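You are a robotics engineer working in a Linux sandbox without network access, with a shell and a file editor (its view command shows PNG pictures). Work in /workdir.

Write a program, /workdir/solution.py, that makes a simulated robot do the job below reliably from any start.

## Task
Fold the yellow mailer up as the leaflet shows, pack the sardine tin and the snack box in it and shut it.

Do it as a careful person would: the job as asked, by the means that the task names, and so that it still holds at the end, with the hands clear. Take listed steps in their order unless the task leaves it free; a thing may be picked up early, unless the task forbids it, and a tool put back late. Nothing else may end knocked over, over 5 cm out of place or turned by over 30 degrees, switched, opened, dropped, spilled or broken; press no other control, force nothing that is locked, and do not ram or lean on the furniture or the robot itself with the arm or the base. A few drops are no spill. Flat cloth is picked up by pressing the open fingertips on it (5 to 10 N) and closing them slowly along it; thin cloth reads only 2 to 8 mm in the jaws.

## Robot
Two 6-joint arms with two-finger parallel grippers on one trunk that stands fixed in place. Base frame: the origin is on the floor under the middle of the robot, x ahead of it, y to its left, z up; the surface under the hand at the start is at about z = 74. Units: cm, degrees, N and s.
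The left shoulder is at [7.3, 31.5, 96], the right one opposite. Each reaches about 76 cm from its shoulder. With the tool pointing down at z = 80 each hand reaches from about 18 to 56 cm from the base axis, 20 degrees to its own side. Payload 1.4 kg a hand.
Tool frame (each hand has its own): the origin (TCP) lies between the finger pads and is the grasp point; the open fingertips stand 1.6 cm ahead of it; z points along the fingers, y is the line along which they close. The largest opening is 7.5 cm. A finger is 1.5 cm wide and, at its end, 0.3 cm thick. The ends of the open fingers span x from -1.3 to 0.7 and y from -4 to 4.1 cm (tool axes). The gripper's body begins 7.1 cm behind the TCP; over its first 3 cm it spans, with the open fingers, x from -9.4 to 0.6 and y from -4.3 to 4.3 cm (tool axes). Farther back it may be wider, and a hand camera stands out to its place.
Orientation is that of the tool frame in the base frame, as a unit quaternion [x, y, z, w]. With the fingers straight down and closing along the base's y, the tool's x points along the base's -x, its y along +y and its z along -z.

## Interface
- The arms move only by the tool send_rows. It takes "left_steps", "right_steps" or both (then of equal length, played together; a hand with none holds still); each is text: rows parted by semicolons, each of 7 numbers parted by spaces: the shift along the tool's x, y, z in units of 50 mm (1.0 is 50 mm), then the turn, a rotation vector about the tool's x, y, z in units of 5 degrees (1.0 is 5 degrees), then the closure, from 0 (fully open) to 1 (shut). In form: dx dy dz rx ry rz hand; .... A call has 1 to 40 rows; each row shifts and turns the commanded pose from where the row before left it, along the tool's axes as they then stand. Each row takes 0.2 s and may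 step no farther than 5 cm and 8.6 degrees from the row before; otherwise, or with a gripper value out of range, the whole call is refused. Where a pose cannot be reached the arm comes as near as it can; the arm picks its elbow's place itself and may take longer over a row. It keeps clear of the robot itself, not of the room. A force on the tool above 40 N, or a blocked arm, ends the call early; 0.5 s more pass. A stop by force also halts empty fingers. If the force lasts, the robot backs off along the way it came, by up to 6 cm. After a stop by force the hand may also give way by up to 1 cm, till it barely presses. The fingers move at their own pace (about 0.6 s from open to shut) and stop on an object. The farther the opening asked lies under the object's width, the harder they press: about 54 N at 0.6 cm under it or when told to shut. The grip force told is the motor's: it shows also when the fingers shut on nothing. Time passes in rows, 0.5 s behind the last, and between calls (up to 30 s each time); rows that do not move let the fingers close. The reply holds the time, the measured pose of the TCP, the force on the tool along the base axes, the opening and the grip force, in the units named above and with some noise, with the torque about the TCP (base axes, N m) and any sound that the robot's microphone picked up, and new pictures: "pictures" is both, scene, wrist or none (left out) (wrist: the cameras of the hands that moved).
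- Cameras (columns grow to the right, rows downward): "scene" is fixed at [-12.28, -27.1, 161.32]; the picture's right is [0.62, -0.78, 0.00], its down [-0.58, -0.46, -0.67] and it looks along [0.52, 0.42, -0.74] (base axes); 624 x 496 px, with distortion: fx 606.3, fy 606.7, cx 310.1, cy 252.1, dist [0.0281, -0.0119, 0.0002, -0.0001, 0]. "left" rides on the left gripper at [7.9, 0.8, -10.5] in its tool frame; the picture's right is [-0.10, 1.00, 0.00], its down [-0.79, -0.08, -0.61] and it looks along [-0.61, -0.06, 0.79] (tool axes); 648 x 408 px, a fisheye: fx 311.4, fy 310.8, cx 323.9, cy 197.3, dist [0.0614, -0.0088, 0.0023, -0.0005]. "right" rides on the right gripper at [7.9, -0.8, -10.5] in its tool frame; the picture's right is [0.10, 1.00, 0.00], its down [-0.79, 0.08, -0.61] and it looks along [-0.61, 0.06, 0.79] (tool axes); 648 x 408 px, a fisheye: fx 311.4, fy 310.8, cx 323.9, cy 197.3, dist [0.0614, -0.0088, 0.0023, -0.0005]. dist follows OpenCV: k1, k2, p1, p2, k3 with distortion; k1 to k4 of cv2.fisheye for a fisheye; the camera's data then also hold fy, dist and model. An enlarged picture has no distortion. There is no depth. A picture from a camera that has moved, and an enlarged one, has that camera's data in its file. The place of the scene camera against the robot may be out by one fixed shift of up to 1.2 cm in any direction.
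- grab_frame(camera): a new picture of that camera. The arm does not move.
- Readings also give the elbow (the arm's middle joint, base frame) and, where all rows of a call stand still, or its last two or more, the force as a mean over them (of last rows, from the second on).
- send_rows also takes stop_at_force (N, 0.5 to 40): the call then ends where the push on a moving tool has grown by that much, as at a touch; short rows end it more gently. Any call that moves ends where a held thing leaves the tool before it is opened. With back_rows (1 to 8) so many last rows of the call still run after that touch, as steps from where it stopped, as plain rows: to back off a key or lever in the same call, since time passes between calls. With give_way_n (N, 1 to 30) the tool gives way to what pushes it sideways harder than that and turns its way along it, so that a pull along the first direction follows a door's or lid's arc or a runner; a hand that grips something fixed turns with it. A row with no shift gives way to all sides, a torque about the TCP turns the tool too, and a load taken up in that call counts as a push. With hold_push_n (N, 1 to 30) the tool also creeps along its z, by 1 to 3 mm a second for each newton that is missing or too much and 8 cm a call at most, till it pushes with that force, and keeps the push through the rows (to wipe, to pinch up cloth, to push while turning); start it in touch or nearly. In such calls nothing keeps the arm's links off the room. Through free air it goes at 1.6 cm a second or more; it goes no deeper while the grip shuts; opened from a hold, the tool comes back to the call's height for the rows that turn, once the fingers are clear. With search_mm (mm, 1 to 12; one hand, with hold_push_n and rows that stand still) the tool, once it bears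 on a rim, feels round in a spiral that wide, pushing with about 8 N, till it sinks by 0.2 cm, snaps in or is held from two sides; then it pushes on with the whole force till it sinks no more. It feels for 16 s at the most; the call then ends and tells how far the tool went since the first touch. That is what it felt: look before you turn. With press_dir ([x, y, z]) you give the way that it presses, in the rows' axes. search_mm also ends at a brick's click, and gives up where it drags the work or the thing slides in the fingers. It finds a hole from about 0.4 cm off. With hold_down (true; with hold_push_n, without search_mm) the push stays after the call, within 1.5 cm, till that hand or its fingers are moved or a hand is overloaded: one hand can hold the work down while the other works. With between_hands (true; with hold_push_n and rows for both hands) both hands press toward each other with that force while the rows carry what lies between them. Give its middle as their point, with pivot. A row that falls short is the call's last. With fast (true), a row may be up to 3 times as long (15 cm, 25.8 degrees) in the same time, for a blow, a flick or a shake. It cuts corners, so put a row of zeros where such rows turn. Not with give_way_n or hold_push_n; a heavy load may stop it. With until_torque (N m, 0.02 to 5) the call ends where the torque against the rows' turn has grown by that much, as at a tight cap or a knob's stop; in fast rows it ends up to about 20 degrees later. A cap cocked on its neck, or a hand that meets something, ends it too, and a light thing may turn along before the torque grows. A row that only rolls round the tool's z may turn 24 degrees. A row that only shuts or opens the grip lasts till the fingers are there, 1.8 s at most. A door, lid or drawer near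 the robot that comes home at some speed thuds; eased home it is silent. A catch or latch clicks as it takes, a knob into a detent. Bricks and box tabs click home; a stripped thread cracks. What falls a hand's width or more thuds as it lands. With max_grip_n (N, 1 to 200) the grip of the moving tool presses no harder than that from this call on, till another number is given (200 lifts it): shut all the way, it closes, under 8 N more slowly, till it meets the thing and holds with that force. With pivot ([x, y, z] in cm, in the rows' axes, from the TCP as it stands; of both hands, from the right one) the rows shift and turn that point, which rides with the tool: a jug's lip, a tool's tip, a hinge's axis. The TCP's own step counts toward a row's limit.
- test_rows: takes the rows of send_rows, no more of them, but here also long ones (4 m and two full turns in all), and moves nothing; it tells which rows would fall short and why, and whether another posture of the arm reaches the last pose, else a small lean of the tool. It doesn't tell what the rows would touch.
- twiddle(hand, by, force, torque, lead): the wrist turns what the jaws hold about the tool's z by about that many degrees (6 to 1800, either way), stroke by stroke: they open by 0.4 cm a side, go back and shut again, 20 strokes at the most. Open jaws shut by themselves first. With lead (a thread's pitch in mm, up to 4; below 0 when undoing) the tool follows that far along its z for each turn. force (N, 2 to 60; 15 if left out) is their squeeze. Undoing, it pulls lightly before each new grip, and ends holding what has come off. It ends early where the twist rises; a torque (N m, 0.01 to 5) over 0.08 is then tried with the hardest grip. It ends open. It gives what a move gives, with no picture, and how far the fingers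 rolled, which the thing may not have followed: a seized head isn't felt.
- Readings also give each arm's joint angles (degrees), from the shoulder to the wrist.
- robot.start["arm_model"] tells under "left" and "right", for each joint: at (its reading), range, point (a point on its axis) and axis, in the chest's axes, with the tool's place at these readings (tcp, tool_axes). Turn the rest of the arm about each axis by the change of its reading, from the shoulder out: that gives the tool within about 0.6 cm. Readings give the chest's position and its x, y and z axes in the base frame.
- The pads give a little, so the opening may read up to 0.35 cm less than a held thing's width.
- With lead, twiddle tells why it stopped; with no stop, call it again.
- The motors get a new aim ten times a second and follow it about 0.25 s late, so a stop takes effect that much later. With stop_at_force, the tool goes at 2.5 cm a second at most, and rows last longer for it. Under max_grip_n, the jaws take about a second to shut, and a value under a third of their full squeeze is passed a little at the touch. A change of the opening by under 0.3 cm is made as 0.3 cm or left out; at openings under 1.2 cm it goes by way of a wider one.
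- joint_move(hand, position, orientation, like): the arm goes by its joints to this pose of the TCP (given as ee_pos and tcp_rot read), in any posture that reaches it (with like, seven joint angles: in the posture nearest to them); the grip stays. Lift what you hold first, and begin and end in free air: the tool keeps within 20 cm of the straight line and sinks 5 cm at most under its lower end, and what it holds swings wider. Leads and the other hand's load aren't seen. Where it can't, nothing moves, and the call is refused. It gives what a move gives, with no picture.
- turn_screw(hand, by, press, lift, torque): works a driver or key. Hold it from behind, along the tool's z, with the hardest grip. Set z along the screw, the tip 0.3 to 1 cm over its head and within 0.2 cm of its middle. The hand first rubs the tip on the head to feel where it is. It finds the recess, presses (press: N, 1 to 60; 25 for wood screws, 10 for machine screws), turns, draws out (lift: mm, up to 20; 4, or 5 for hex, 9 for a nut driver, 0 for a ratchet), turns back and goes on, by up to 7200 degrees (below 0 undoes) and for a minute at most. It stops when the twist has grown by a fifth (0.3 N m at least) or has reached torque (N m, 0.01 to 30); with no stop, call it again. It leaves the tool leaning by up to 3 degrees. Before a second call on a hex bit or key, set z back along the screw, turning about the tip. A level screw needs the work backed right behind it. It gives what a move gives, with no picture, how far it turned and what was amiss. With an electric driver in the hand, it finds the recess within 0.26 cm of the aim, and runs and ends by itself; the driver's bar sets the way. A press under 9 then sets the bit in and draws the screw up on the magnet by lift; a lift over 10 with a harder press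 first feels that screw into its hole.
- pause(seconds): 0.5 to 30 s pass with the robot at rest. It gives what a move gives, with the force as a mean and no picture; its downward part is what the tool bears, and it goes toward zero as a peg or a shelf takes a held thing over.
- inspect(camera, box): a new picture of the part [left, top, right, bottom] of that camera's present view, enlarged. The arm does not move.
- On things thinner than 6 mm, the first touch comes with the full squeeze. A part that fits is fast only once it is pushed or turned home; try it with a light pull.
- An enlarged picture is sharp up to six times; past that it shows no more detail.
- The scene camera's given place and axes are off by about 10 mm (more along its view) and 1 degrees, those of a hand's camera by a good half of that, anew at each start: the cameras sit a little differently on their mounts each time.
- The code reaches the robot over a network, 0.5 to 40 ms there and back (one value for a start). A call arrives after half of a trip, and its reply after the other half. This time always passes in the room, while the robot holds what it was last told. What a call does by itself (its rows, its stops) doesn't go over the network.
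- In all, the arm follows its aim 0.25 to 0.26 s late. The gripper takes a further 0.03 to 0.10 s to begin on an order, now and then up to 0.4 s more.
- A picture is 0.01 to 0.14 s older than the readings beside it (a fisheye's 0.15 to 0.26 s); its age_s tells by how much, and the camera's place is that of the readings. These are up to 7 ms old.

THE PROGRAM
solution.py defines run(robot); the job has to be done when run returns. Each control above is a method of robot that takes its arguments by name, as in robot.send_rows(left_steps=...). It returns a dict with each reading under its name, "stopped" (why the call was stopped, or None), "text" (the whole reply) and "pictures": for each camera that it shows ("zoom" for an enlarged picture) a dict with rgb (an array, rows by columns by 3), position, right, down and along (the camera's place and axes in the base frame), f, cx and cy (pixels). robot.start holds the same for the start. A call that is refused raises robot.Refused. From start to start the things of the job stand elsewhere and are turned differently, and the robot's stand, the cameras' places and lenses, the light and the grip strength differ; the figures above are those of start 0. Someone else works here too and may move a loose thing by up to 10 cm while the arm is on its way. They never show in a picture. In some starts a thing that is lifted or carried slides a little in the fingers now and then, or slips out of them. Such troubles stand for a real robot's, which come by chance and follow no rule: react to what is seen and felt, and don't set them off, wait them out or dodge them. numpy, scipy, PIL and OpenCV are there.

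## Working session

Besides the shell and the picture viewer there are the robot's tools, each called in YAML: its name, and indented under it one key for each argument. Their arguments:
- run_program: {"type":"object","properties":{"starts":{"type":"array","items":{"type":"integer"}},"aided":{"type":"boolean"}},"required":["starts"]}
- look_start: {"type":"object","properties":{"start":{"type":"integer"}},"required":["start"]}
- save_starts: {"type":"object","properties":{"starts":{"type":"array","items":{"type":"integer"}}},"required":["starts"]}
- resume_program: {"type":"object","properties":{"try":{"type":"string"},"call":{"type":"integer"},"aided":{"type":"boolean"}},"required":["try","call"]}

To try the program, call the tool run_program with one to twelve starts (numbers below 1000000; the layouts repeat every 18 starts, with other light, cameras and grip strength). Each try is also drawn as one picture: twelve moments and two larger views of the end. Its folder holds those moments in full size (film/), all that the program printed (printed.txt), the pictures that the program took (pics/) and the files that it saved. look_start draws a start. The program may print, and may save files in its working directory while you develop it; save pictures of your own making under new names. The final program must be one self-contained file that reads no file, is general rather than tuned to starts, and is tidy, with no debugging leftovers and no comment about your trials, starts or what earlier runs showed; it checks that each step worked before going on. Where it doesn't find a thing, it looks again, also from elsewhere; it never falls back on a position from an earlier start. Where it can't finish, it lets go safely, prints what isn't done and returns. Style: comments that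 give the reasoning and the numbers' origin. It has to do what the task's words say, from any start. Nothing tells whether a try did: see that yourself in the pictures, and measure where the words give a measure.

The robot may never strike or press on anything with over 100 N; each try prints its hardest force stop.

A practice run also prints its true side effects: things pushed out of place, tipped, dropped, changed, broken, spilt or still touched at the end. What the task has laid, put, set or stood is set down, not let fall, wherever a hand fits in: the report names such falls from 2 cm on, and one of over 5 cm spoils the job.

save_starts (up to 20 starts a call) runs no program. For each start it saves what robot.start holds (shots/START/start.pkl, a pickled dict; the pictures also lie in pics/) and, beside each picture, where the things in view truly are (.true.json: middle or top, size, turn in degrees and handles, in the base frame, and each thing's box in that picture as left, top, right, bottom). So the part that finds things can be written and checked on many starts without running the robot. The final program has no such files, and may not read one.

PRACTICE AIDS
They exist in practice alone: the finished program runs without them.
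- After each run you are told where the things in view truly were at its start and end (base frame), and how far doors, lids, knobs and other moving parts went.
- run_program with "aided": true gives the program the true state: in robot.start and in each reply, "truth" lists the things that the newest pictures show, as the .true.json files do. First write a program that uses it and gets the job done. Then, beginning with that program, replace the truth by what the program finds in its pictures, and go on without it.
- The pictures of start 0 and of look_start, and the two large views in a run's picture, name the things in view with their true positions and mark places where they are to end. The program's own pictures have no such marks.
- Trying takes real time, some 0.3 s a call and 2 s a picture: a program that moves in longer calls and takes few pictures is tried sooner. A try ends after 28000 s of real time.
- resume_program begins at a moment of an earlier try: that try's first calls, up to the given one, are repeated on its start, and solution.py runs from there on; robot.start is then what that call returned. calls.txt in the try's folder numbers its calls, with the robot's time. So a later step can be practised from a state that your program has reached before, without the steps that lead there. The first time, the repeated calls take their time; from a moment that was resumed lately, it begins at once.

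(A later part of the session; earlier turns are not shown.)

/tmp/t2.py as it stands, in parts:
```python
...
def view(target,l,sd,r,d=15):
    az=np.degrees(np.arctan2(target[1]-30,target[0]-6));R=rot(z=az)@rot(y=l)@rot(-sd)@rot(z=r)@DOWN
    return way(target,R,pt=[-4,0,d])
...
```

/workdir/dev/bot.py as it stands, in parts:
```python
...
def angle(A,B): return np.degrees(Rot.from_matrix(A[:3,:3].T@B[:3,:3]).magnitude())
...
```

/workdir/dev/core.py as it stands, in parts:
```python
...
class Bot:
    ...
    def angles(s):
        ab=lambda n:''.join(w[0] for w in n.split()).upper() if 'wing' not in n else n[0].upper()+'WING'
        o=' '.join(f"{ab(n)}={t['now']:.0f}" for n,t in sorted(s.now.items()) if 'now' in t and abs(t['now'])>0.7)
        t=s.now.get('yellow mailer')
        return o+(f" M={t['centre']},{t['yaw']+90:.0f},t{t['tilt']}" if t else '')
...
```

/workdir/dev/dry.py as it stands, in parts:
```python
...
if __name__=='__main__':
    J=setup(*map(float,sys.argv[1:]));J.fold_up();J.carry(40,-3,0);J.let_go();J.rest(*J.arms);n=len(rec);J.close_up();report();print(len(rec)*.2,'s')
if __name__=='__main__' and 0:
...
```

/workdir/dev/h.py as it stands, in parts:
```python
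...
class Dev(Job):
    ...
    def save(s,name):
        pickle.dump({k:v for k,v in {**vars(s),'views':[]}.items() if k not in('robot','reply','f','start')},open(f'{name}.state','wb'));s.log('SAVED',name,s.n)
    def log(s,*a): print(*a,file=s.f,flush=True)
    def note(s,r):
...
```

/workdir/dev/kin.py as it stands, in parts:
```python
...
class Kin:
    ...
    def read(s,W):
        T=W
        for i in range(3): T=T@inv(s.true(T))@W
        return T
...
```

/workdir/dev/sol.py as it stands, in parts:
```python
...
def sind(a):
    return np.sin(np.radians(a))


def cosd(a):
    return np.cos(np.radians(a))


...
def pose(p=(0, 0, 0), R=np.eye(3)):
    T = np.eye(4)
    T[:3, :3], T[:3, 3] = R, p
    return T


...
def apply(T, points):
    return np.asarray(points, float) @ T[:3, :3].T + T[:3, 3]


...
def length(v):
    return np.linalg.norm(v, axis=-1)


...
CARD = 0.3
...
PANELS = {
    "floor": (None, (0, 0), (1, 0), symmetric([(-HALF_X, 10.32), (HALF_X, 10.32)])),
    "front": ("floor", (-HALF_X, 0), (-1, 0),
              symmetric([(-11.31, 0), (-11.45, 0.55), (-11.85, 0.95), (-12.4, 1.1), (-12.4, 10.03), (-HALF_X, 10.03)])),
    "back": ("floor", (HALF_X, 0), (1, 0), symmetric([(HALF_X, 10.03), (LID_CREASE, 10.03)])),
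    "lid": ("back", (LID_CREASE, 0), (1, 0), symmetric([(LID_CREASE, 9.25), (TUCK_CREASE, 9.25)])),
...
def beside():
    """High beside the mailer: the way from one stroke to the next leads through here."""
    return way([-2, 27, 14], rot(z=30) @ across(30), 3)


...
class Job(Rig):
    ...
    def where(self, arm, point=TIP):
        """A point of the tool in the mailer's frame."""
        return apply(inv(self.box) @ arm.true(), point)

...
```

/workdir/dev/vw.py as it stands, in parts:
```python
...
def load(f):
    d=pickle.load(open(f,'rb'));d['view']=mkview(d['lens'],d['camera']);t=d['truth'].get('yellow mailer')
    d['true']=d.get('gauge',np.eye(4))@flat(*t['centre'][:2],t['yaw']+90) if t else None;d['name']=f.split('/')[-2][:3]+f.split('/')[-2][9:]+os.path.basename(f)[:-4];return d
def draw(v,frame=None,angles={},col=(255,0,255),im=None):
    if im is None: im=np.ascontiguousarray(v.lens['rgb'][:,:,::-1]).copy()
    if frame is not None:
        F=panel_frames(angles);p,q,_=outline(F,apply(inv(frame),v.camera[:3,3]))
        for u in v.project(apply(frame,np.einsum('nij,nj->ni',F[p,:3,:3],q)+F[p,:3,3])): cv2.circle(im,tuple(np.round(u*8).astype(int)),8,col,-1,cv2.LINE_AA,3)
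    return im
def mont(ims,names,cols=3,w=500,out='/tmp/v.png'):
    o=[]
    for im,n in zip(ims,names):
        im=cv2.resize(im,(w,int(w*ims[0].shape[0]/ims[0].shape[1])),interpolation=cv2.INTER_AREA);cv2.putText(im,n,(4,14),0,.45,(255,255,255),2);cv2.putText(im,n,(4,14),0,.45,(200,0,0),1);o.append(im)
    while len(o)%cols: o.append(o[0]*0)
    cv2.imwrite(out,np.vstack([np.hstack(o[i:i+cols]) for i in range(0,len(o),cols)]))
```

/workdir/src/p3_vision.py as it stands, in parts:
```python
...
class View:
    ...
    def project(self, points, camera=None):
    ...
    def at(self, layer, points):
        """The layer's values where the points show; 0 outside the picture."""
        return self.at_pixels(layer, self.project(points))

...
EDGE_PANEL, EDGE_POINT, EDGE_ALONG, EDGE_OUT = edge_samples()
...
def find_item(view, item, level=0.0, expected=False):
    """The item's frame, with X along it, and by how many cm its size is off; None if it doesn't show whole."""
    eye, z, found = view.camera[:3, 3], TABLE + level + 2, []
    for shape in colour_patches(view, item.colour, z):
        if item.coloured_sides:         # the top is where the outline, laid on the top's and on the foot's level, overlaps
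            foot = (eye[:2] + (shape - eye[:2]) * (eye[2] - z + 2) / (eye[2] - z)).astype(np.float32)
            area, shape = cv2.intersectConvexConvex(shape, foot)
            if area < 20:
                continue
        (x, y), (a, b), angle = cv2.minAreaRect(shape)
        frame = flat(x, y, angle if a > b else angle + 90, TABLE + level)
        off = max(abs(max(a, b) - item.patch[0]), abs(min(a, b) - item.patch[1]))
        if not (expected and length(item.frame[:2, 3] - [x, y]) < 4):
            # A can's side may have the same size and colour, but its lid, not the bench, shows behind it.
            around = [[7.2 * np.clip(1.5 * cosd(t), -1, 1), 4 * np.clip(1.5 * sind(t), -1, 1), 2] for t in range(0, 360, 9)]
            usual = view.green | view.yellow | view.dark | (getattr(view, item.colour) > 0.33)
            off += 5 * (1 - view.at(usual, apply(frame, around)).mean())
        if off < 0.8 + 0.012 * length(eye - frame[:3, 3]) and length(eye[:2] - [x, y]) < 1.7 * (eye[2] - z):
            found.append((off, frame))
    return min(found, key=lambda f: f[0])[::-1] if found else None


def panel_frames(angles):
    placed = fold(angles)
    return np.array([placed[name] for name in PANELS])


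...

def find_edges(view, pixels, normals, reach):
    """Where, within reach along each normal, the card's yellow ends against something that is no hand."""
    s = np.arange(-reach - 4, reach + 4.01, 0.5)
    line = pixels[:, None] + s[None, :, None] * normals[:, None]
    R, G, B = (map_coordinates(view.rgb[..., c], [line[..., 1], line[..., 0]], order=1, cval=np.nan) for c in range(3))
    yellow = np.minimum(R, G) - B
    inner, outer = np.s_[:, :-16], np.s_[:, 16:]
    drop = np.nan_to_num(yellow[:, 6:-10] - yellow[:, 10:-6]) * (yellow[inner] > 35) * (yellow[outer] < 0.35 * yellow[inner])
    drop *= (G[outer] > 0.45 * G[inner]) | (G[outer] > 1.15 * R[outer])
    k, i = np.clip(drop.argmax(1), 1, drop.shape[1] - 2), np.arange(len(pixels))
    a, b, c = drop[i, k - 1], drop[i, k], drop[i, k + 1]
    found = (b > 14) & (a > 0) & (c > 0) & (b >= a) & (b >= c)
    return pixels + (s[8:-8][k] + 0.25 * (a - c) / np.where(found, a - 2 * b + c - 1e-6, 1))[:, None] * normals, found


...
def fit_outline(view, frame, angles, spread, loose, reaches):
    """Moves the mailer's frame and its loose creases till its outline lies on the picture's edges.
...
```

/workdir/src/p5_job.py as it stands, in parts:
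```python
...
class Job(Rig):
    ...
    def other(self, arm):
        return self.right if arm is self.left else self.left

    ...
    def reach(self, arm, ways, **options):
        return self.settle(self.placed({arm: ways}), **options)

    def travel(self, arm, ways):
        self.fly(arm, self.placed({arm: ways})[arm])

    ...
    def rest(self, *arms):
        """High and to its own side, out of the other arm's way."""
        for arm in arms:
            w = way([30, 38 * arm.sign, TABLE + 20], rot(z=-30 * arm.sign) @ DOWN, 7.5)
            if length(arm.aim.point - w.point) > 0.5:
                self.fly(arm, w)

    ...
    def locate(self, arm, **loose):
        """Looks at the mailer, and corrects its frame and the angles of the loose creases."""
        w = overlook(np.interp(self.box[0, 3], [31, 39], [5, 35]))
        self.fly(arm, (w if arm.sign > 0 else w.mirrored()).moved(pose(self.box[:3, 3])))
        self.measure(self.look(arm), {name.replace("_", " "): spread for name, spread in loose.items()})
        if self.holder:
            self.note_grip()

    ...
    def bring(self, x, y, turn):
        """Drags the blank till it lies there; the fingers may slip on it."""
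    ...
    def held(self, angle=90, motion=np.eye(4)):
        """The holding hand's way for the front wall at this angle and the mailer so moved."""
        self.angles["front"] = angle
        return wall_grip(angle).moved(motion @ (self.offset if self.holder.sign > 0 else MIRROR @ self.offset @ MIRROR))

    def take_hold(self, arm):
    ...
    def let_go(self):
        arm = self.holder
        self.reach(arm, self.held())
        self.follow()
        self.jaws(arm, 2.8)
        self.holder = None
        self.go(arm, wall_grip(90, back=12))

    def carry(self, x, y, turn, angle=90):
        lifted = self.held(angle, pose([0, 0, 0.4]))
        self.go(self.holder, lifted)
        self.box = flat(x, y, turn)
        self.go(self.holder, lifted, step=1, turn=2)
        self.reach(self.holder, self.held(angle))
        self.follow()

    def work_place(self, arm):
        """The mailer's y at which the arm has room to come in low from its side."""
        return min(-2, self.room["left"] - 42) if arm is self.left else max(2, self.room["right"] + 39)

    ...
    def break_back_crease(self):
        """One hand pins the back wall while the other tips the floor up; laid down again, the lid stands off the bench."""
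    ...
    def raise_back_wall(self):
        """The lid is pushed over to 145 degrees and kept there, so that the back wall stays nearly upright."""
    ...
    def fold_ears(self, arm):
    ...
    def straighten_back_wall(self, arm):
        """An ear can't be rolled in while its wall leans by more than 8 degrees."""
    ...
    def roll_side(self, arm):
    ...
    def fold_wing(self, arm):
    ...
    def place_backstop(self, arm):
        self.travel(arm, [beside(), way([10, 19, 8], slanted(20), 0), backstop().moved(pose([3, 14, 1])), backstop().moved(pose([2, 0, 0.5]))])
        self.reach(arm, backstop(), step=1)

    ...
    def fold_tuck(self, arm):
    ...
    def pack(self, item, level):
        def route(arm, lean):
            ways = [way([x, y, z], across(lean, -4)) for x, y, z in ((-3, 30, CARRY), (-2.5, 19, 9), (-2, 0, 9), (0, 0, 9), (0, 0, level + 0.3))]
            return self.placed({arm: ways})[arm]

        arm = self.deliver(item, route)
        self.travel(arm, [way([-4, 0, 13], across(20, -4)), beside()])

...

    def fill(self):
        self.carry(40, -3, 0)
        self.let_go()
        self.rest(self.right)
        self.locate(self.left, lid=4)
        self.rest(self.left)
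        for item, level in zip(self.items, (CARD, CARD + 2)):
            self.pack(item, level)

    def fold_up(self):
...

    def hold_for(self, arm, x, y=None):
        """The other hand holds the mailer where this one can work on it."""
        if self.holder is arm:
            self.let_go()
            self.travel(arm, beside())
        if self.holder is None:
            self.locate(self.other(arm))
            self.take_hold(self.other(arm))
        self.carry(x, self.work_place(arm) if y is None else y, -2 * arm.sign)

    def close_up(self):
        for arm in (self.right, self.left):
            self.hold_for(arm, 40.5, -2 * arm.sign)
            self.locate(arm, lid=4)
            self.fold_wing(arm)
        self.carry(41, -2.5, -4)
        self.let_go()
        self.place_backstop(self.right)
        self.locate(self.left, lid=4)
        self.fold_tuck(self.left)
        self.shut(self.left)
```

```bash
cd /workdir
python3 - <<'E'
p='src/p3_vision.py';s=open(p).read()
old=s[s.index("        if not (expected and length(item.frame"):s.index("            found.append((off, frame))")]
new='''        if expected and length(item.frame[:2, 3] - [x, y]) < 4:
            off /= 2
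        else:
            # A can's side may have the same size and colour, but its lid, not the bench, shows behind it.
            around = [[7.2 * np.clip(1.5 * cosd(t), -1, 1), 4 * np.clip(1.5 * sind(t), -1, 1), 2] for t in range(0, 360, 9)]
            usual = view.green | view.yellow | view.dark | (getattr(view, item.colour) > 0.33)
            off += 5 * (1 - view.at(usual, apply(frame, around)).mean()) + 9 * (length(eye[:2] - [x, y]) > 1.7 * (eye[2] - z))
        if off < 0.8 + 0.012 * length(eye - frame[:3, 3]):
'''
s=s.replace(old,new);open(p,'w').write(s)
p='src/p5_job.py';s=open(p).read()
i=s.index("    def fill(self):")
s=s[:i]+'''    def hold_for(self, arm, x, y=None):
        """The other hand holds the mailer where this one can work on it."""
        if self.holder is arm:
            self.let_go()
            self.travel(arm, beside())
        if self.holder is None:
            self.locate(self.other(arm))
            self.take_hold(self.other(arm))
        self.carry(x, self.work_place(arm) if y is None else y, -2 * arm.sign)

    def lift_lid(self):
        self.bring(38.5, -2, -2)
        self.take_hold(self.left)
        self.reach(self.left, self.held())
        self.locate(self.right)
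        self.break_back_crease()

    def back_wall(self):
        self.carry(41, self.work_place(self.right), -15, 100)
        self.locate(self.right, back=6)
        self.raise_back_wall()

    def ears(self, arm):
        self.hold_for(arm, 39)
        self.locate(arm, back=5)
        self.fold_ears(arm)

    def side(self, arm):
        if self.angles["back"] < 86:
            self.straighten_back_wall(arm)
        self.roll_side(arm)

    def fill(self, item, level):
        if self.holder:
            self.carry(40, -3, 0)
            self.let_go()
            self.rest(self.right)
            self.locate(self.left, lid=4)
            self.rest(self.left)
        self.pack(item, level)

    def wing(self, arm):
        self.hold_for(arm, 40.5, -2 * arm.sign)
        self.locate(arm, lid=4)
        self.fold_wing(arm)

    def tuck(self):
        self.carry(41, -2.5, -4)
        self.let_go()
        self.place_backstop(self.right)
        self.locate(self.left, lid=4)
        self.fold_tuck(self.left)

    def steps(self):
        left, right, (tin, snack) = self.left, self.right, self.items
        return [("clear the blank", self.prepare), ("raise the front wall", self.raise_front_wall),
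                ("crease the back wall", self.lift_lid), ("raise the back wall", self.back_wall),
                ("fold in the right ears", self.ears, right), ("lock the right wall", self.side, right),
                ("fold in the left ears", self.ears, left), ("lock the left wall", self.side, left),
                ("pack the sardine tin", self.fill, tin, CARD), ("pack the snack box", self.fill, snack, CARD + 2),
                ("fold in the right wing", self.wing, right), ("fold in the left wing", self.wing, left),
                ("fold in the tuck flap", self.tuck), ("shut the lid", self.shut, left)]
'''
open(p,'w').write(s)
p='dev/h.py';s=open(p).read()
s=s.replace("    def log(s,*a)","""    def run(s,first=0,last=99):
        for i,(name,f,*a) in enumerate(s.steps()):
            if first<=i<=last: s.save(i);f(*a)
        s.save(min(last,i)+1);s.log('DONE')
    def log(s,*a)""")
open(p,'w').write(s)
p='dev/dry.py';s=open(p).read()
s=s.replace("J.fold_up();J.carry(40,-3,0);J.let_go();J.rest(*J.arms);n=len(rec);J.close_up();","[f(*a) for _,f,*a in J.steps()[1:8]];J.carry(40,-3,0);J.let_go();J.rest(*J.arms);n=len(rec);[f(*a) for _,f,*a in J.steps()[10:]];")
open(p,'w').write(s)
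E
cat > dev/exp.py <<'E'
from h import *
def run(robot):
    J=Dev(robot,load=(68,'a'));J.run(1,4)
E
dev/py dev/dry.py 67 34 -44 | tail -22
```

```text
('raise_front_wall:1042', 'l', -2) {'front': 1.3}
('<genexpr>:1126', 'r', 2) {'body': 16.2}
('<genexpr>:1126', 'l', -8) {'body': 16.7}
('shut:1169', 'l', -2) {'tuck': 1.4}
('shut:1181', 'l', -2) {'right wing': 1.3, 'tuck': 0.4}
271.40000000000003 s
```

resume_program:
  try: "068_start4"
  call: 174
  aided: true

```text
start 4: the program ran to its end; ended at 282 s after 24 calls; force stops 1, the hardest at 40 N; side effects: none; picture: runs/069_start4/film.png
truly, at the start (base frame, cm): yellow mailer middle [34.2, -0.4, 74.2], turned -88.0 degrees; sardine tin middle [45.8, 15.1, 75.3], turned -86.0 degrees; yellow mailer inside top [34.6, -0.3, 74.3], turned -88.0 degrees; snack box middle [53.3, -36.1, 75.0], turned -92.0 degrees; tomato paste can middle [45.2, 47.0, 78.3], turned -83.0 degrees; saltine stack middle [45.2, 38.2, 78.3], turned -83.0 degrees; drying sachet pack middle [49.2, -61.0, 79.2], turned -83.0 degrees; saltine stack middle [54.0, 47.0, 78.3], turned -97.0 degrees; salsa jar middle [54.0, 38.2, 78.0], turned -97.0 degrees; bag clip pack middle [57.2, -58.5, 79.2], turned -86.0 degrees; yellow mailer left inner wall middle [33.3, 20.0, 74.2], turned to -0.0 degrees (shut 90.0, open 0.0); crossbar middle [45.2, -80.0, 75.2], turned -90.0 degrees; yellow mailer left wall top middle [33.5, 16.6, 74.2], turned to -0.0 degrees (shut 90.0, open 0.0); storage caddy middle [51.2, 64.5, 77.0], turned -90.0 degrees; yellow mailer left outer wall middle [33.6, 13.1, 74.2], turned to -0.0 degrees (shut 90.0, open 0.0); yellow mailer left front ear middle [24.5, 12.0, 74.2], turned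 to -0.0 degrees (shut 90.0, open 0.0)
truly, at the end (base frame, cm): yellow mailer middle [39.3, -2.5, 74.2], turned -45.0 degrees; sardine tin middle [33.2, 46.7, 75.0], turned -1.0 degrees; yellow mailer inside top [39.6, -2.2, 74.3], turned -45.0 degrees; snack box middle [32.9, 57.5, 75.0], turned -1.0 degrees; yellow mailer front wall middle [32.7, -9.0, 74.7], turned to 9.7 degrees (shut 90.0, open 0.0); yellow mailer left front ear middle [23.9, 0.2, 74.7], turned to 0.1 degrees (shut 90.0, open 0.0); yellow mailer left outer wall middle [29.9, 7.1, 74.2], turned to 0.0 degrees (shut 90.0, open 0.0); yellow mailer right front ear middle [41.8, -18.0, 74.7], turned to 0.0 degrees (shut 90.0, open 0.0); yellow mailer left wall top middle [27.4, 9.6, 74.2], turned to 0.1 degrees (shut 90.0, open 0.0); yellow mailer back wall middle [46.0, 4.0, 74.2], turned to -0.0 degrees (shut 90.0, open 0.0); yellow mailer right outer wall middle [48.8, -12.1, 74.2], turned to 0.5 degrees (shut 90.0, open 0.0); yellow mailer left inner wall middle [25.0, 12.0, 74.2], turned to -0.0 degrees (shut 90.0, open 0.0); yellow mailer left back ear middle [36.9, 13.0, 74.2], turned to 0.0 degrees (shut 90.0, open 0.0); yellow mailer right wall top middle [51.2, -14.6, 74.2], turned to -0.0 degrees (shut 90.0, open 0.0); yellow mailer right back ear middle [54.8, -5.2, 74.2], turned to 0.1 degrees (shut 90.0, open 0.0); yellow mailer right inner wall middle [53.6, -17.1, 74.2], turned to -0.1 degrees (shut 90.0, open 0.0)
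truly, parts that move: yellow mailer left inner wall turns from 90 (shut) to 0 (open) degrees: -0 at the start, -0 to -0 on the way, -0 at the end; yellow mailer left wall top turns from 90 (shut) to 0 (open) degrees: -0 at the start, -0 to 0.1 on the way, 0.1 at the end; yellow mailer left outer wall turns from 90 (shut) to 0 (open) degrees: -0 at the start, -0 to 0.1 on the way, 0 at the end; yellow mailer left front ear turns from 90 (shut) to 0 (open) degrees: -0 at the start, -0 to 0.1 on the way, 0.1 at the end; yellow mailer right inner wall turns from 90 (shut) to 0 (open) degrees: 0 at the start, -0.1 to 0 on the way, -0.1 at the end; yellow mailer right wall top turns from 90 (shut) to 0 (open) degrees: 0 at the start, 0 to 0.1 on the way, -0 at the end; yellow mailer right outer wall turns from 90 (shut) to 0 (open) degrees: 0 at the start, 0 to 0.5 on the way, 0.5 at the end; yellow mailer right front ear turns from 90 (shut) to 0 (open) degrees: 0 at the start, 0 to 0 on the way, 0 at the end
```

```bash
cd /workdir; dev/lg 69 4 | grep -v '^ *File\|^    ' | cut -c1-260; echo; dev/lg 68 4 174 232 | grep raise_front | cut -c1-140 | grep -v ':103[34]' 
```

```text
SAVED 1 174
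#175 locate:928 t233 R(-9.5,-2.5,20.1) o7.52 |  dM(0.0,-0.0,0)
  MEASURE err(-0.05,0.02,0.1) prior(-0.0,0.0,0) front 0>0.8/0.0 188 0.96
#179 raise_front_wall:1032 t239 L(-5.4,3.1,9.1)F(3,10,-1) o7.48 |  dM(0.0,-0.0,-0)
#180 raise_front_wall:1033 t240 L(-5.4,3.0,1.0) o7.48 |  dM(0.0,-0.0,-0)
#181 raise_front_wall:1034 t242 L(-5.4,3.7,0.3)e(0.0,0.7,-0.0)F(4,1,28) o7.44 |  dM(0.0,-0.0,-0)
#183 jaws t248 L(-5.3,3.8,0.3)e(0.1,0.8,0.0)F(2,0,28) o6.68 |  dM(-0.2,0.1,1)
#184 raise_front_wall:1038 t251 L(-5.5,3.4,-0.1)e(0.2,0.4,-0.4)F(1,4,20) o4.24 | FW4 dM(-0.1,-0.0,-0)
#186 raise_front_wall:1041 t257 L(-5.5,3.4,0.7)e(-0.1,0.4,-0.1) o7.52 | FW4 dM(-0.2,-0.1,1)
#187 raise_front_wall:1042 t258 L(-5.3,3.1,9.0) o7.52 | FW4 dM(-0.2,-0.1,1)
#189 locate:928 t263 R(-9.5,-2.4,20.3)F(-5,2,-2) o7.52 | FW4 dM(-0.2,-0.1,1)
  MEASURE err(-0.14,-0.10,-1.0) prior(0.2,0.1,-1) front 12>4.8/3.8 188 0.97
#193 raise_front_wall:1032 t269 L(-5.5,3.0,9.1)F(1,9,-1) o7.52 | FW4 dM(0.1,0.1,1)
#194 raise_front_wall:1033 t270 L(-5.4,3.1,1.1) o7.52 | FW4 dM(0.1,0.1,1)
#195 raise_front_wall:1034 t272 L(-5.3,3.8,0.3)e(0.1,0.8,-0.0)F(3,5,28) o7.44 | FW4 dM(0.1,0.1,1)
#197 jaws t278 L(-5.2,3.8,0.3)e(0.2,0.8,-0.0)F(3,1,27) o6.68 | FW4 dM(-0.1,0.1,1)
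#198 raise_front_wall:1038 t282 L(-8.9,3.4,2.2) o5.92 | FW10 dM(0.1,0.1,1) stopped in row 11 (left hand): the force on the tool passed its limit at 40 N (the readings are from after the stop
ir/dev/h.py", line 21, in run
sol.Trouble: stopped in row 11 (left hand): the force on the tool passed its limit at 40 N (the readings are from after the stop); the commanded pose is now the measured one

#179 raise_front_wall:1030 t240 L(-5.4,3.1,9.1)F(3,10,0) o7.48 |  dM(0.1,-0.0,-0)
#180 raise_front_wall:1031 t241 L(-5.6,3.0,1.0) o7.48 |  dM(0.1,-0.0,-0)
#181 raise_front_wall:1031 t242 L(-5.5,3.0,1.0) o7.48 |  dM(0.1,-0.0,-0)
#182 raise_front_wall:1032 t244 L(-5.3,3.6,0.3)e(0.1,0.6,-0.0)F(2,3,28) o7.44 |  dM(0.1,-0.0,-0)
#185 raise_front_wall:1036 t253 L(-5.1,3.3,-0.3)e(0.5,0.3,-0.6)F(0,5,19) o3.56 | FW3 dM(-0.1,-0.1,1)
#187 raise_front_wall:1039 t260 L(-5.2,3.4,0.8)e(0.2,0.4,-0.0) o7.44 | FW3 dM(-0.1,-0.1,1)
#188 raise_front_wall:1040 t261 L(-5.4,3.0,9.0) o7.44 | FW3 dM(-0.1,-0.1,1)
#194 raise_front_wall:1030 t272 L(-5.2,3.0,9.1)F(2,10,-1) o7.44 | FW3 dM(0.2,-0.1,1)
#195 raise_front_wall:1031 t273 L(-5.3,3.1,1.1)F(2,7,2) o7.44 | FW3 dM(0.2,-0.1,1)
#196 raise_front_wall:1032 t275 L(-5.2,3.7,0.3)e(0.2,0.7,-0.0)F(4,2,26) o7.44 | FW3 dM(0.2,-0.1,1)
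#199 raise_front_wall:1036 t284 L(-6.2,3.5,0.3)e(-0.5,0.5,0.0)F(-1,2,22) o5.92 | FW30 dM(0.1,-0.1,1)
#201 raise_front_wall:1039 t291 L(-5.5,3.3,0.7) o7.48 | FW10 dM(0.2,-0.1,1)
#202 raise_front_wall:1040 t292 L(-5.5,3.0,9.0) o7.48 | FW10 dM(0.2,-0.1,1)
#208 raise_front_wall:1030 t303 L(-5.5,2.9,9.0)F(2,11,-1) o7.48 | FW10 dM(0.2,-0.0,1)
#209 raise_front_wall:1031 t304 L(-5.5,2.9,1.0) o7.48 | FW10 dM(0.2,-0.0,1)
#210 raise_front_wall:1031 t305 L(-5.4,3.1,0.8) o7.48 | FW10 dM(0.2,-0.0,1)
#211 raise_front_wall:1031 t306 L(-5.4,3.1,0.8) o7.48 | FW10 dM(0.2,-0.0,1)
#212 raise_front_wall:1032 t308 L(-5.2,3.8,0.3)e(0.2,0.8,-0.0)F(2,1,27) o7.44 | FW10 dM(0.2,-0.0,1)
#215 raise_front_wall:1036 t318 L(-6.2,3.3,0.5)e(-0.6,0.3,0.2)F(-4,3,16) o5.84 | FW59 dM(0.1,-0.1,1)
#217 raise_front_wall:1039 t325 L(-5.5,3.4,1.1)e(-0.1,0.4,0.3) o7.52 | FW24 dM(0.3,-0.2,1)
#218 raise_front_wall:1040 t326 L(-5.4,2.9,9.0)F(1,6,-2) o7.52 | FW24 dM(0.3,-0.2,1)
#224 raise_front_wall:1030 t337 L(-5.3,2.9,9.0)F(2,10,-1) o7.52 | FW24 dM(0.2,-0.1,1)
#225 raise_front_wall:1031 t338 L(-5.4,3.0,1.0) o7.52 | FW24 dM(0.2,-0.1,1)
#226 raise_front_wall:1032 t340 L(-5.3,3.7,0.3)e(0.1,0.7,-0.0)F(4,3,28) o7.44 | FW24 dM(0.2,-0.1,1)
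#229 raise_front_wall:1036 t350 L(-5.4,3.2,-0.5)e(0.7,0.2,-0.8)F(-3,3,17) o2.04 | FW112 dM(-0.4,-0.1,1)
#231 raise_front_wall:1039 t357 L(-5.3,3.2,0.7) o7.48 | FW64 dM(-0.3,-0.2,1)
#232 raise_front_wall:1040 t358 L(-5.4,3.0,8.9) o7.48 | FW64 dM(-0.3,-0.2,1)
```

```bash
cd /workdir; python3 - <<'E'
p='src/p3_vision.py';s=open(p).read()
s=s.replace('''def find_edges(view''','''def mismatch(view, frame, angles):
    """The number of pixels that are yellow outside the mailer's model, or neither yellow nor a hand inside it."""
    inside = np.zeros(view.yellow.shape, np.uint8)
    for number, placed in enumerate(panel_frames(angles)):
        pixels = view.project(apply(frame @ placed @ pose([0, 0, CARD / 2]), EDGE_POINT[EDGE_PANEL == number]))
        cv2.fillPoly(inside, [np.round(pixels).astype(np.int32)], 1)
    return np.count_nonzero(np.where(inside, ~(view.yellow | view.dark), view.yellow))


def scan_angles(view, frame, angles, creases):
    """Tries each crease at every 8 degrees. Where the picture doesn't tell, it keeps its expected angle."""
    for name in creases:
        best = min((angles[name], *range(0, 105, 8)),
                   key=lambda a: mismatch(view, frame, {**angles, name: a}) + 150 * (a != angles[name]))
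        angles = {**angles, name: best}
    return angles


def find_edges(view''')
open(p,'w').write(s)
E
cat > /tmp/t.py <<'E'
from vw import *
import time
M={'front wall':'front','back wall':'back','lid':'lid','tuck flap':'tuck'}
for a in('left','right'):
    for n,k in(('front ear',)*2,('back ear',)*2,('outer wall','outer'),('wall top','top'),('inner wall','inner'),('lid wing','wing')): M[f'{a} {n}']=f'{a} {k}'
ims=[];ns=[]
for f in sorted(glob.glob('/workdir/runs/068_start11/v*.pkl')):
    d=load(f)
    if d['tag']!='locate' or int(os.path.basename(f)[1:4])<235: continue
    v=d['view'];A={**dict.fromkeys(PANELS,0.),**{M[n]:t['now'] for n,t in d['truth'].items() if n in M}}
    fit=fit_outline(v,d['true'],A,[2,2,.1,.3,.3,5],{},(16,8,4));t=time.time()
    m0=mismatch(v,fit.frame,A);o=f"{d['name']} {m0} "
    side='left' if f.endswith('l.pkl') else 'right'
    for n in('front','back','lid','tuck',side+' front ear',side+' back ear',side+' wing',side+' outer'):
        o+=f" | {n[-9:]} {A[n]:.0f}:"+','.join(f"{mismatch(v,fit.frame,{**A,n:A[n]+k})-m0}" for k in((-40,-15,15) if A[n]>45 else (15,45,88)))
    print(o);ims.append(draw(v,fit.frame,A));ns.append(d['name'])
print(time.time()-t)
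mont(ims[-12:],ns[-12:],4,380)
E
dev/py /tmp/t.py
```

```text
Traceback (most recent call last):
  File "/tmp/t.py", line 17, in <module>
    print(time.time()-t)
                      ^
NameError: name 't' is not defined
```

View /tmp/v.png

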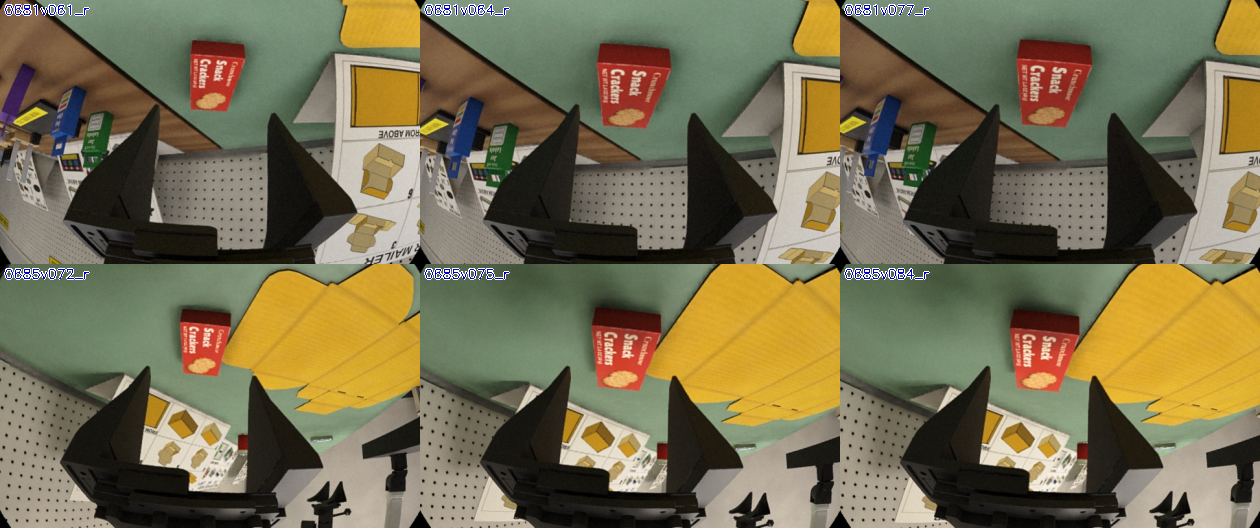

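```bash
cd /workdir; sed -i "s/d\['tag'\]!='locate' or //" /tmp/t.py; sed -i "s/    v=d\['view'\];A=/    if d['tag'] in('deliver','pick'): continue\n    v=d['view'];A=/" /tmp/t.py; dev/py /tmp/t.py
```

```text
06811v242_r 6957  | front 66:2688,1294,15 | back -0:5816,15631,24330 | lid -0:3338,9128,12664 | tuck 0:667,1645,1704 | front ear 0:0,0,0 |  back ear 0:416,1064,1126 | ight wing 0:267,748,971 | ght outer 0:2055,5239,6624
06811v258_r 6262  | front 65:3821,2108,1748 | back -0:6743,15963,25858 | lid 0:3810,8610,11521 | tuck 0:696,1646,1549 | front ear 0:0,0,0 |  back ear 0:289,1317,1967 | ight wing 0:415,1335,1935 | ght outer -0:-16,876,113
06811v274_r 6274  | front 65:4025,2186,2331 | back -0:6682,13236,20213 | lid 0:4283,6707,7941 | tuck 0:832,1965,1725 | front ear 0:0,0,0 |  back ear 0:156,363,947 | ight wing 0:477,1578,2221 | ght outer 0:0,0,-17
06811v287_r 6436  | front 89:4790,1014,0 | back 1:6151,12456,18185 | lid 0:4007,6327,7333 | tuck 0:824,1939,1680 | front ear 0:0,0,0 |  back ear 0:57,422,1181 | ight wing 0:414,1550,2170 | ght outer -0:0,-13,-34
06811v306_r 5704  | front 100:4843,888,-3 | back 27:6119,12830,34479 | lid 0:3588,7120,20930 | tuck 0:732,1440,1218 | front ear 0:0,0,0 |  back ear 1:-6,-38,151 | ight wing 1:486,2597,4631 | ght outer 1:0,0,0
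06811v325_r 7341  | front 89:4243,342,0 | back 78:10851,5039,9089 | lid 1:4612,20924,29345 | tuck 0:188,1604,4286 | front ear 0:0,0,0 |  back ear -1:394,1410,2358 | ight wing 5:553,3453,5730 | ght outer 0:-14,347,180
06811v374_r 7750  | front 90:4378,463,6 | back 88:12761,5748,12199 | lid 0:6957,29470,35877 | tuck 0:357,2883,5661 | front ear 90:0,0,0 |  back ear 90:370,-2,0 | ight wing 5:823,4086,6074 | ght outer 90:814,314,127
06811v388_l 5483  | front 90:3825,295,-3 | back 88:12607,5481,12057 | lid 0:6659,29180,34163 | tuck 0:416,3120,5834 | front ear 0:0,0,0 |  back ear -1:283,966,1526 | left wing 0:780,3439,5995 | eft outer 0:-3,-7,-1
06811v437_l 5656  | front 90:4732,881,-2 | back 89:12620,5503,12221 | lid 0:6994,28676,34975 | tuck 0:375,3015,5344 | front ear 90:0,0,0 |  back ear 90:173,0,0 | left wing 0:811,3859,5947 | eft outer 90:535,305,136
06811v487_l 11130  | front 89:4597,900,-3 | back 89:12230,5497,11545 | lid -2:6572,27392,34098 | tuck 0:357,2789,5112 | front ear 90:0,0,0 |  back ear 90:139,0,0 | left wing 0:764,3675,5754 | eft outer 90:457,269,126
06811v499_r 12596  | front 90:4096,567,-3 | back 90:11509,5461,13884 | lid -1:8107,31519,36901 | tuck 0:480,3281,6146 | front ear 90:0,0,0 |  back ear 90:188,0,0 | ight wing 5:987,4395,6401 | ght outer 90:407,316,135
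06811v517_r 12330  | front 90:4477,574,-1 | back 90:13395,6347,9612 | lid -2:5361,22789,29772 | tuck 0:408,2937,5760 | front ear 90:0,0,0 |  back ear 90:301,-2,0 | ight wing 94:1386,-1,4 | ght outer 90:934,284,139
06811v527_l 10418  | front 90:4027,308,-2 | back 90:12291,4844,11730 | lid -1:6980,29781,35190 | tuck 0:388,3084,5848 | front ear 90:0,0,0 |  back ear 90:306,-1,0 | left wing 0:710,3432,5867 | eft outer 90:787,312,136
06811v552_l 11130  | front 90:4102,224,-2 | back 90:13569,5683,8300 | lid -1:4873,24491,28840 | tuck 0:408,3321,5955 | front ear 90:0,0,0 |  back ear 90:404,2,0 | left wing 90:1944,-5,2 | eft outer 90:967,343,128
0.038477420806884766
```

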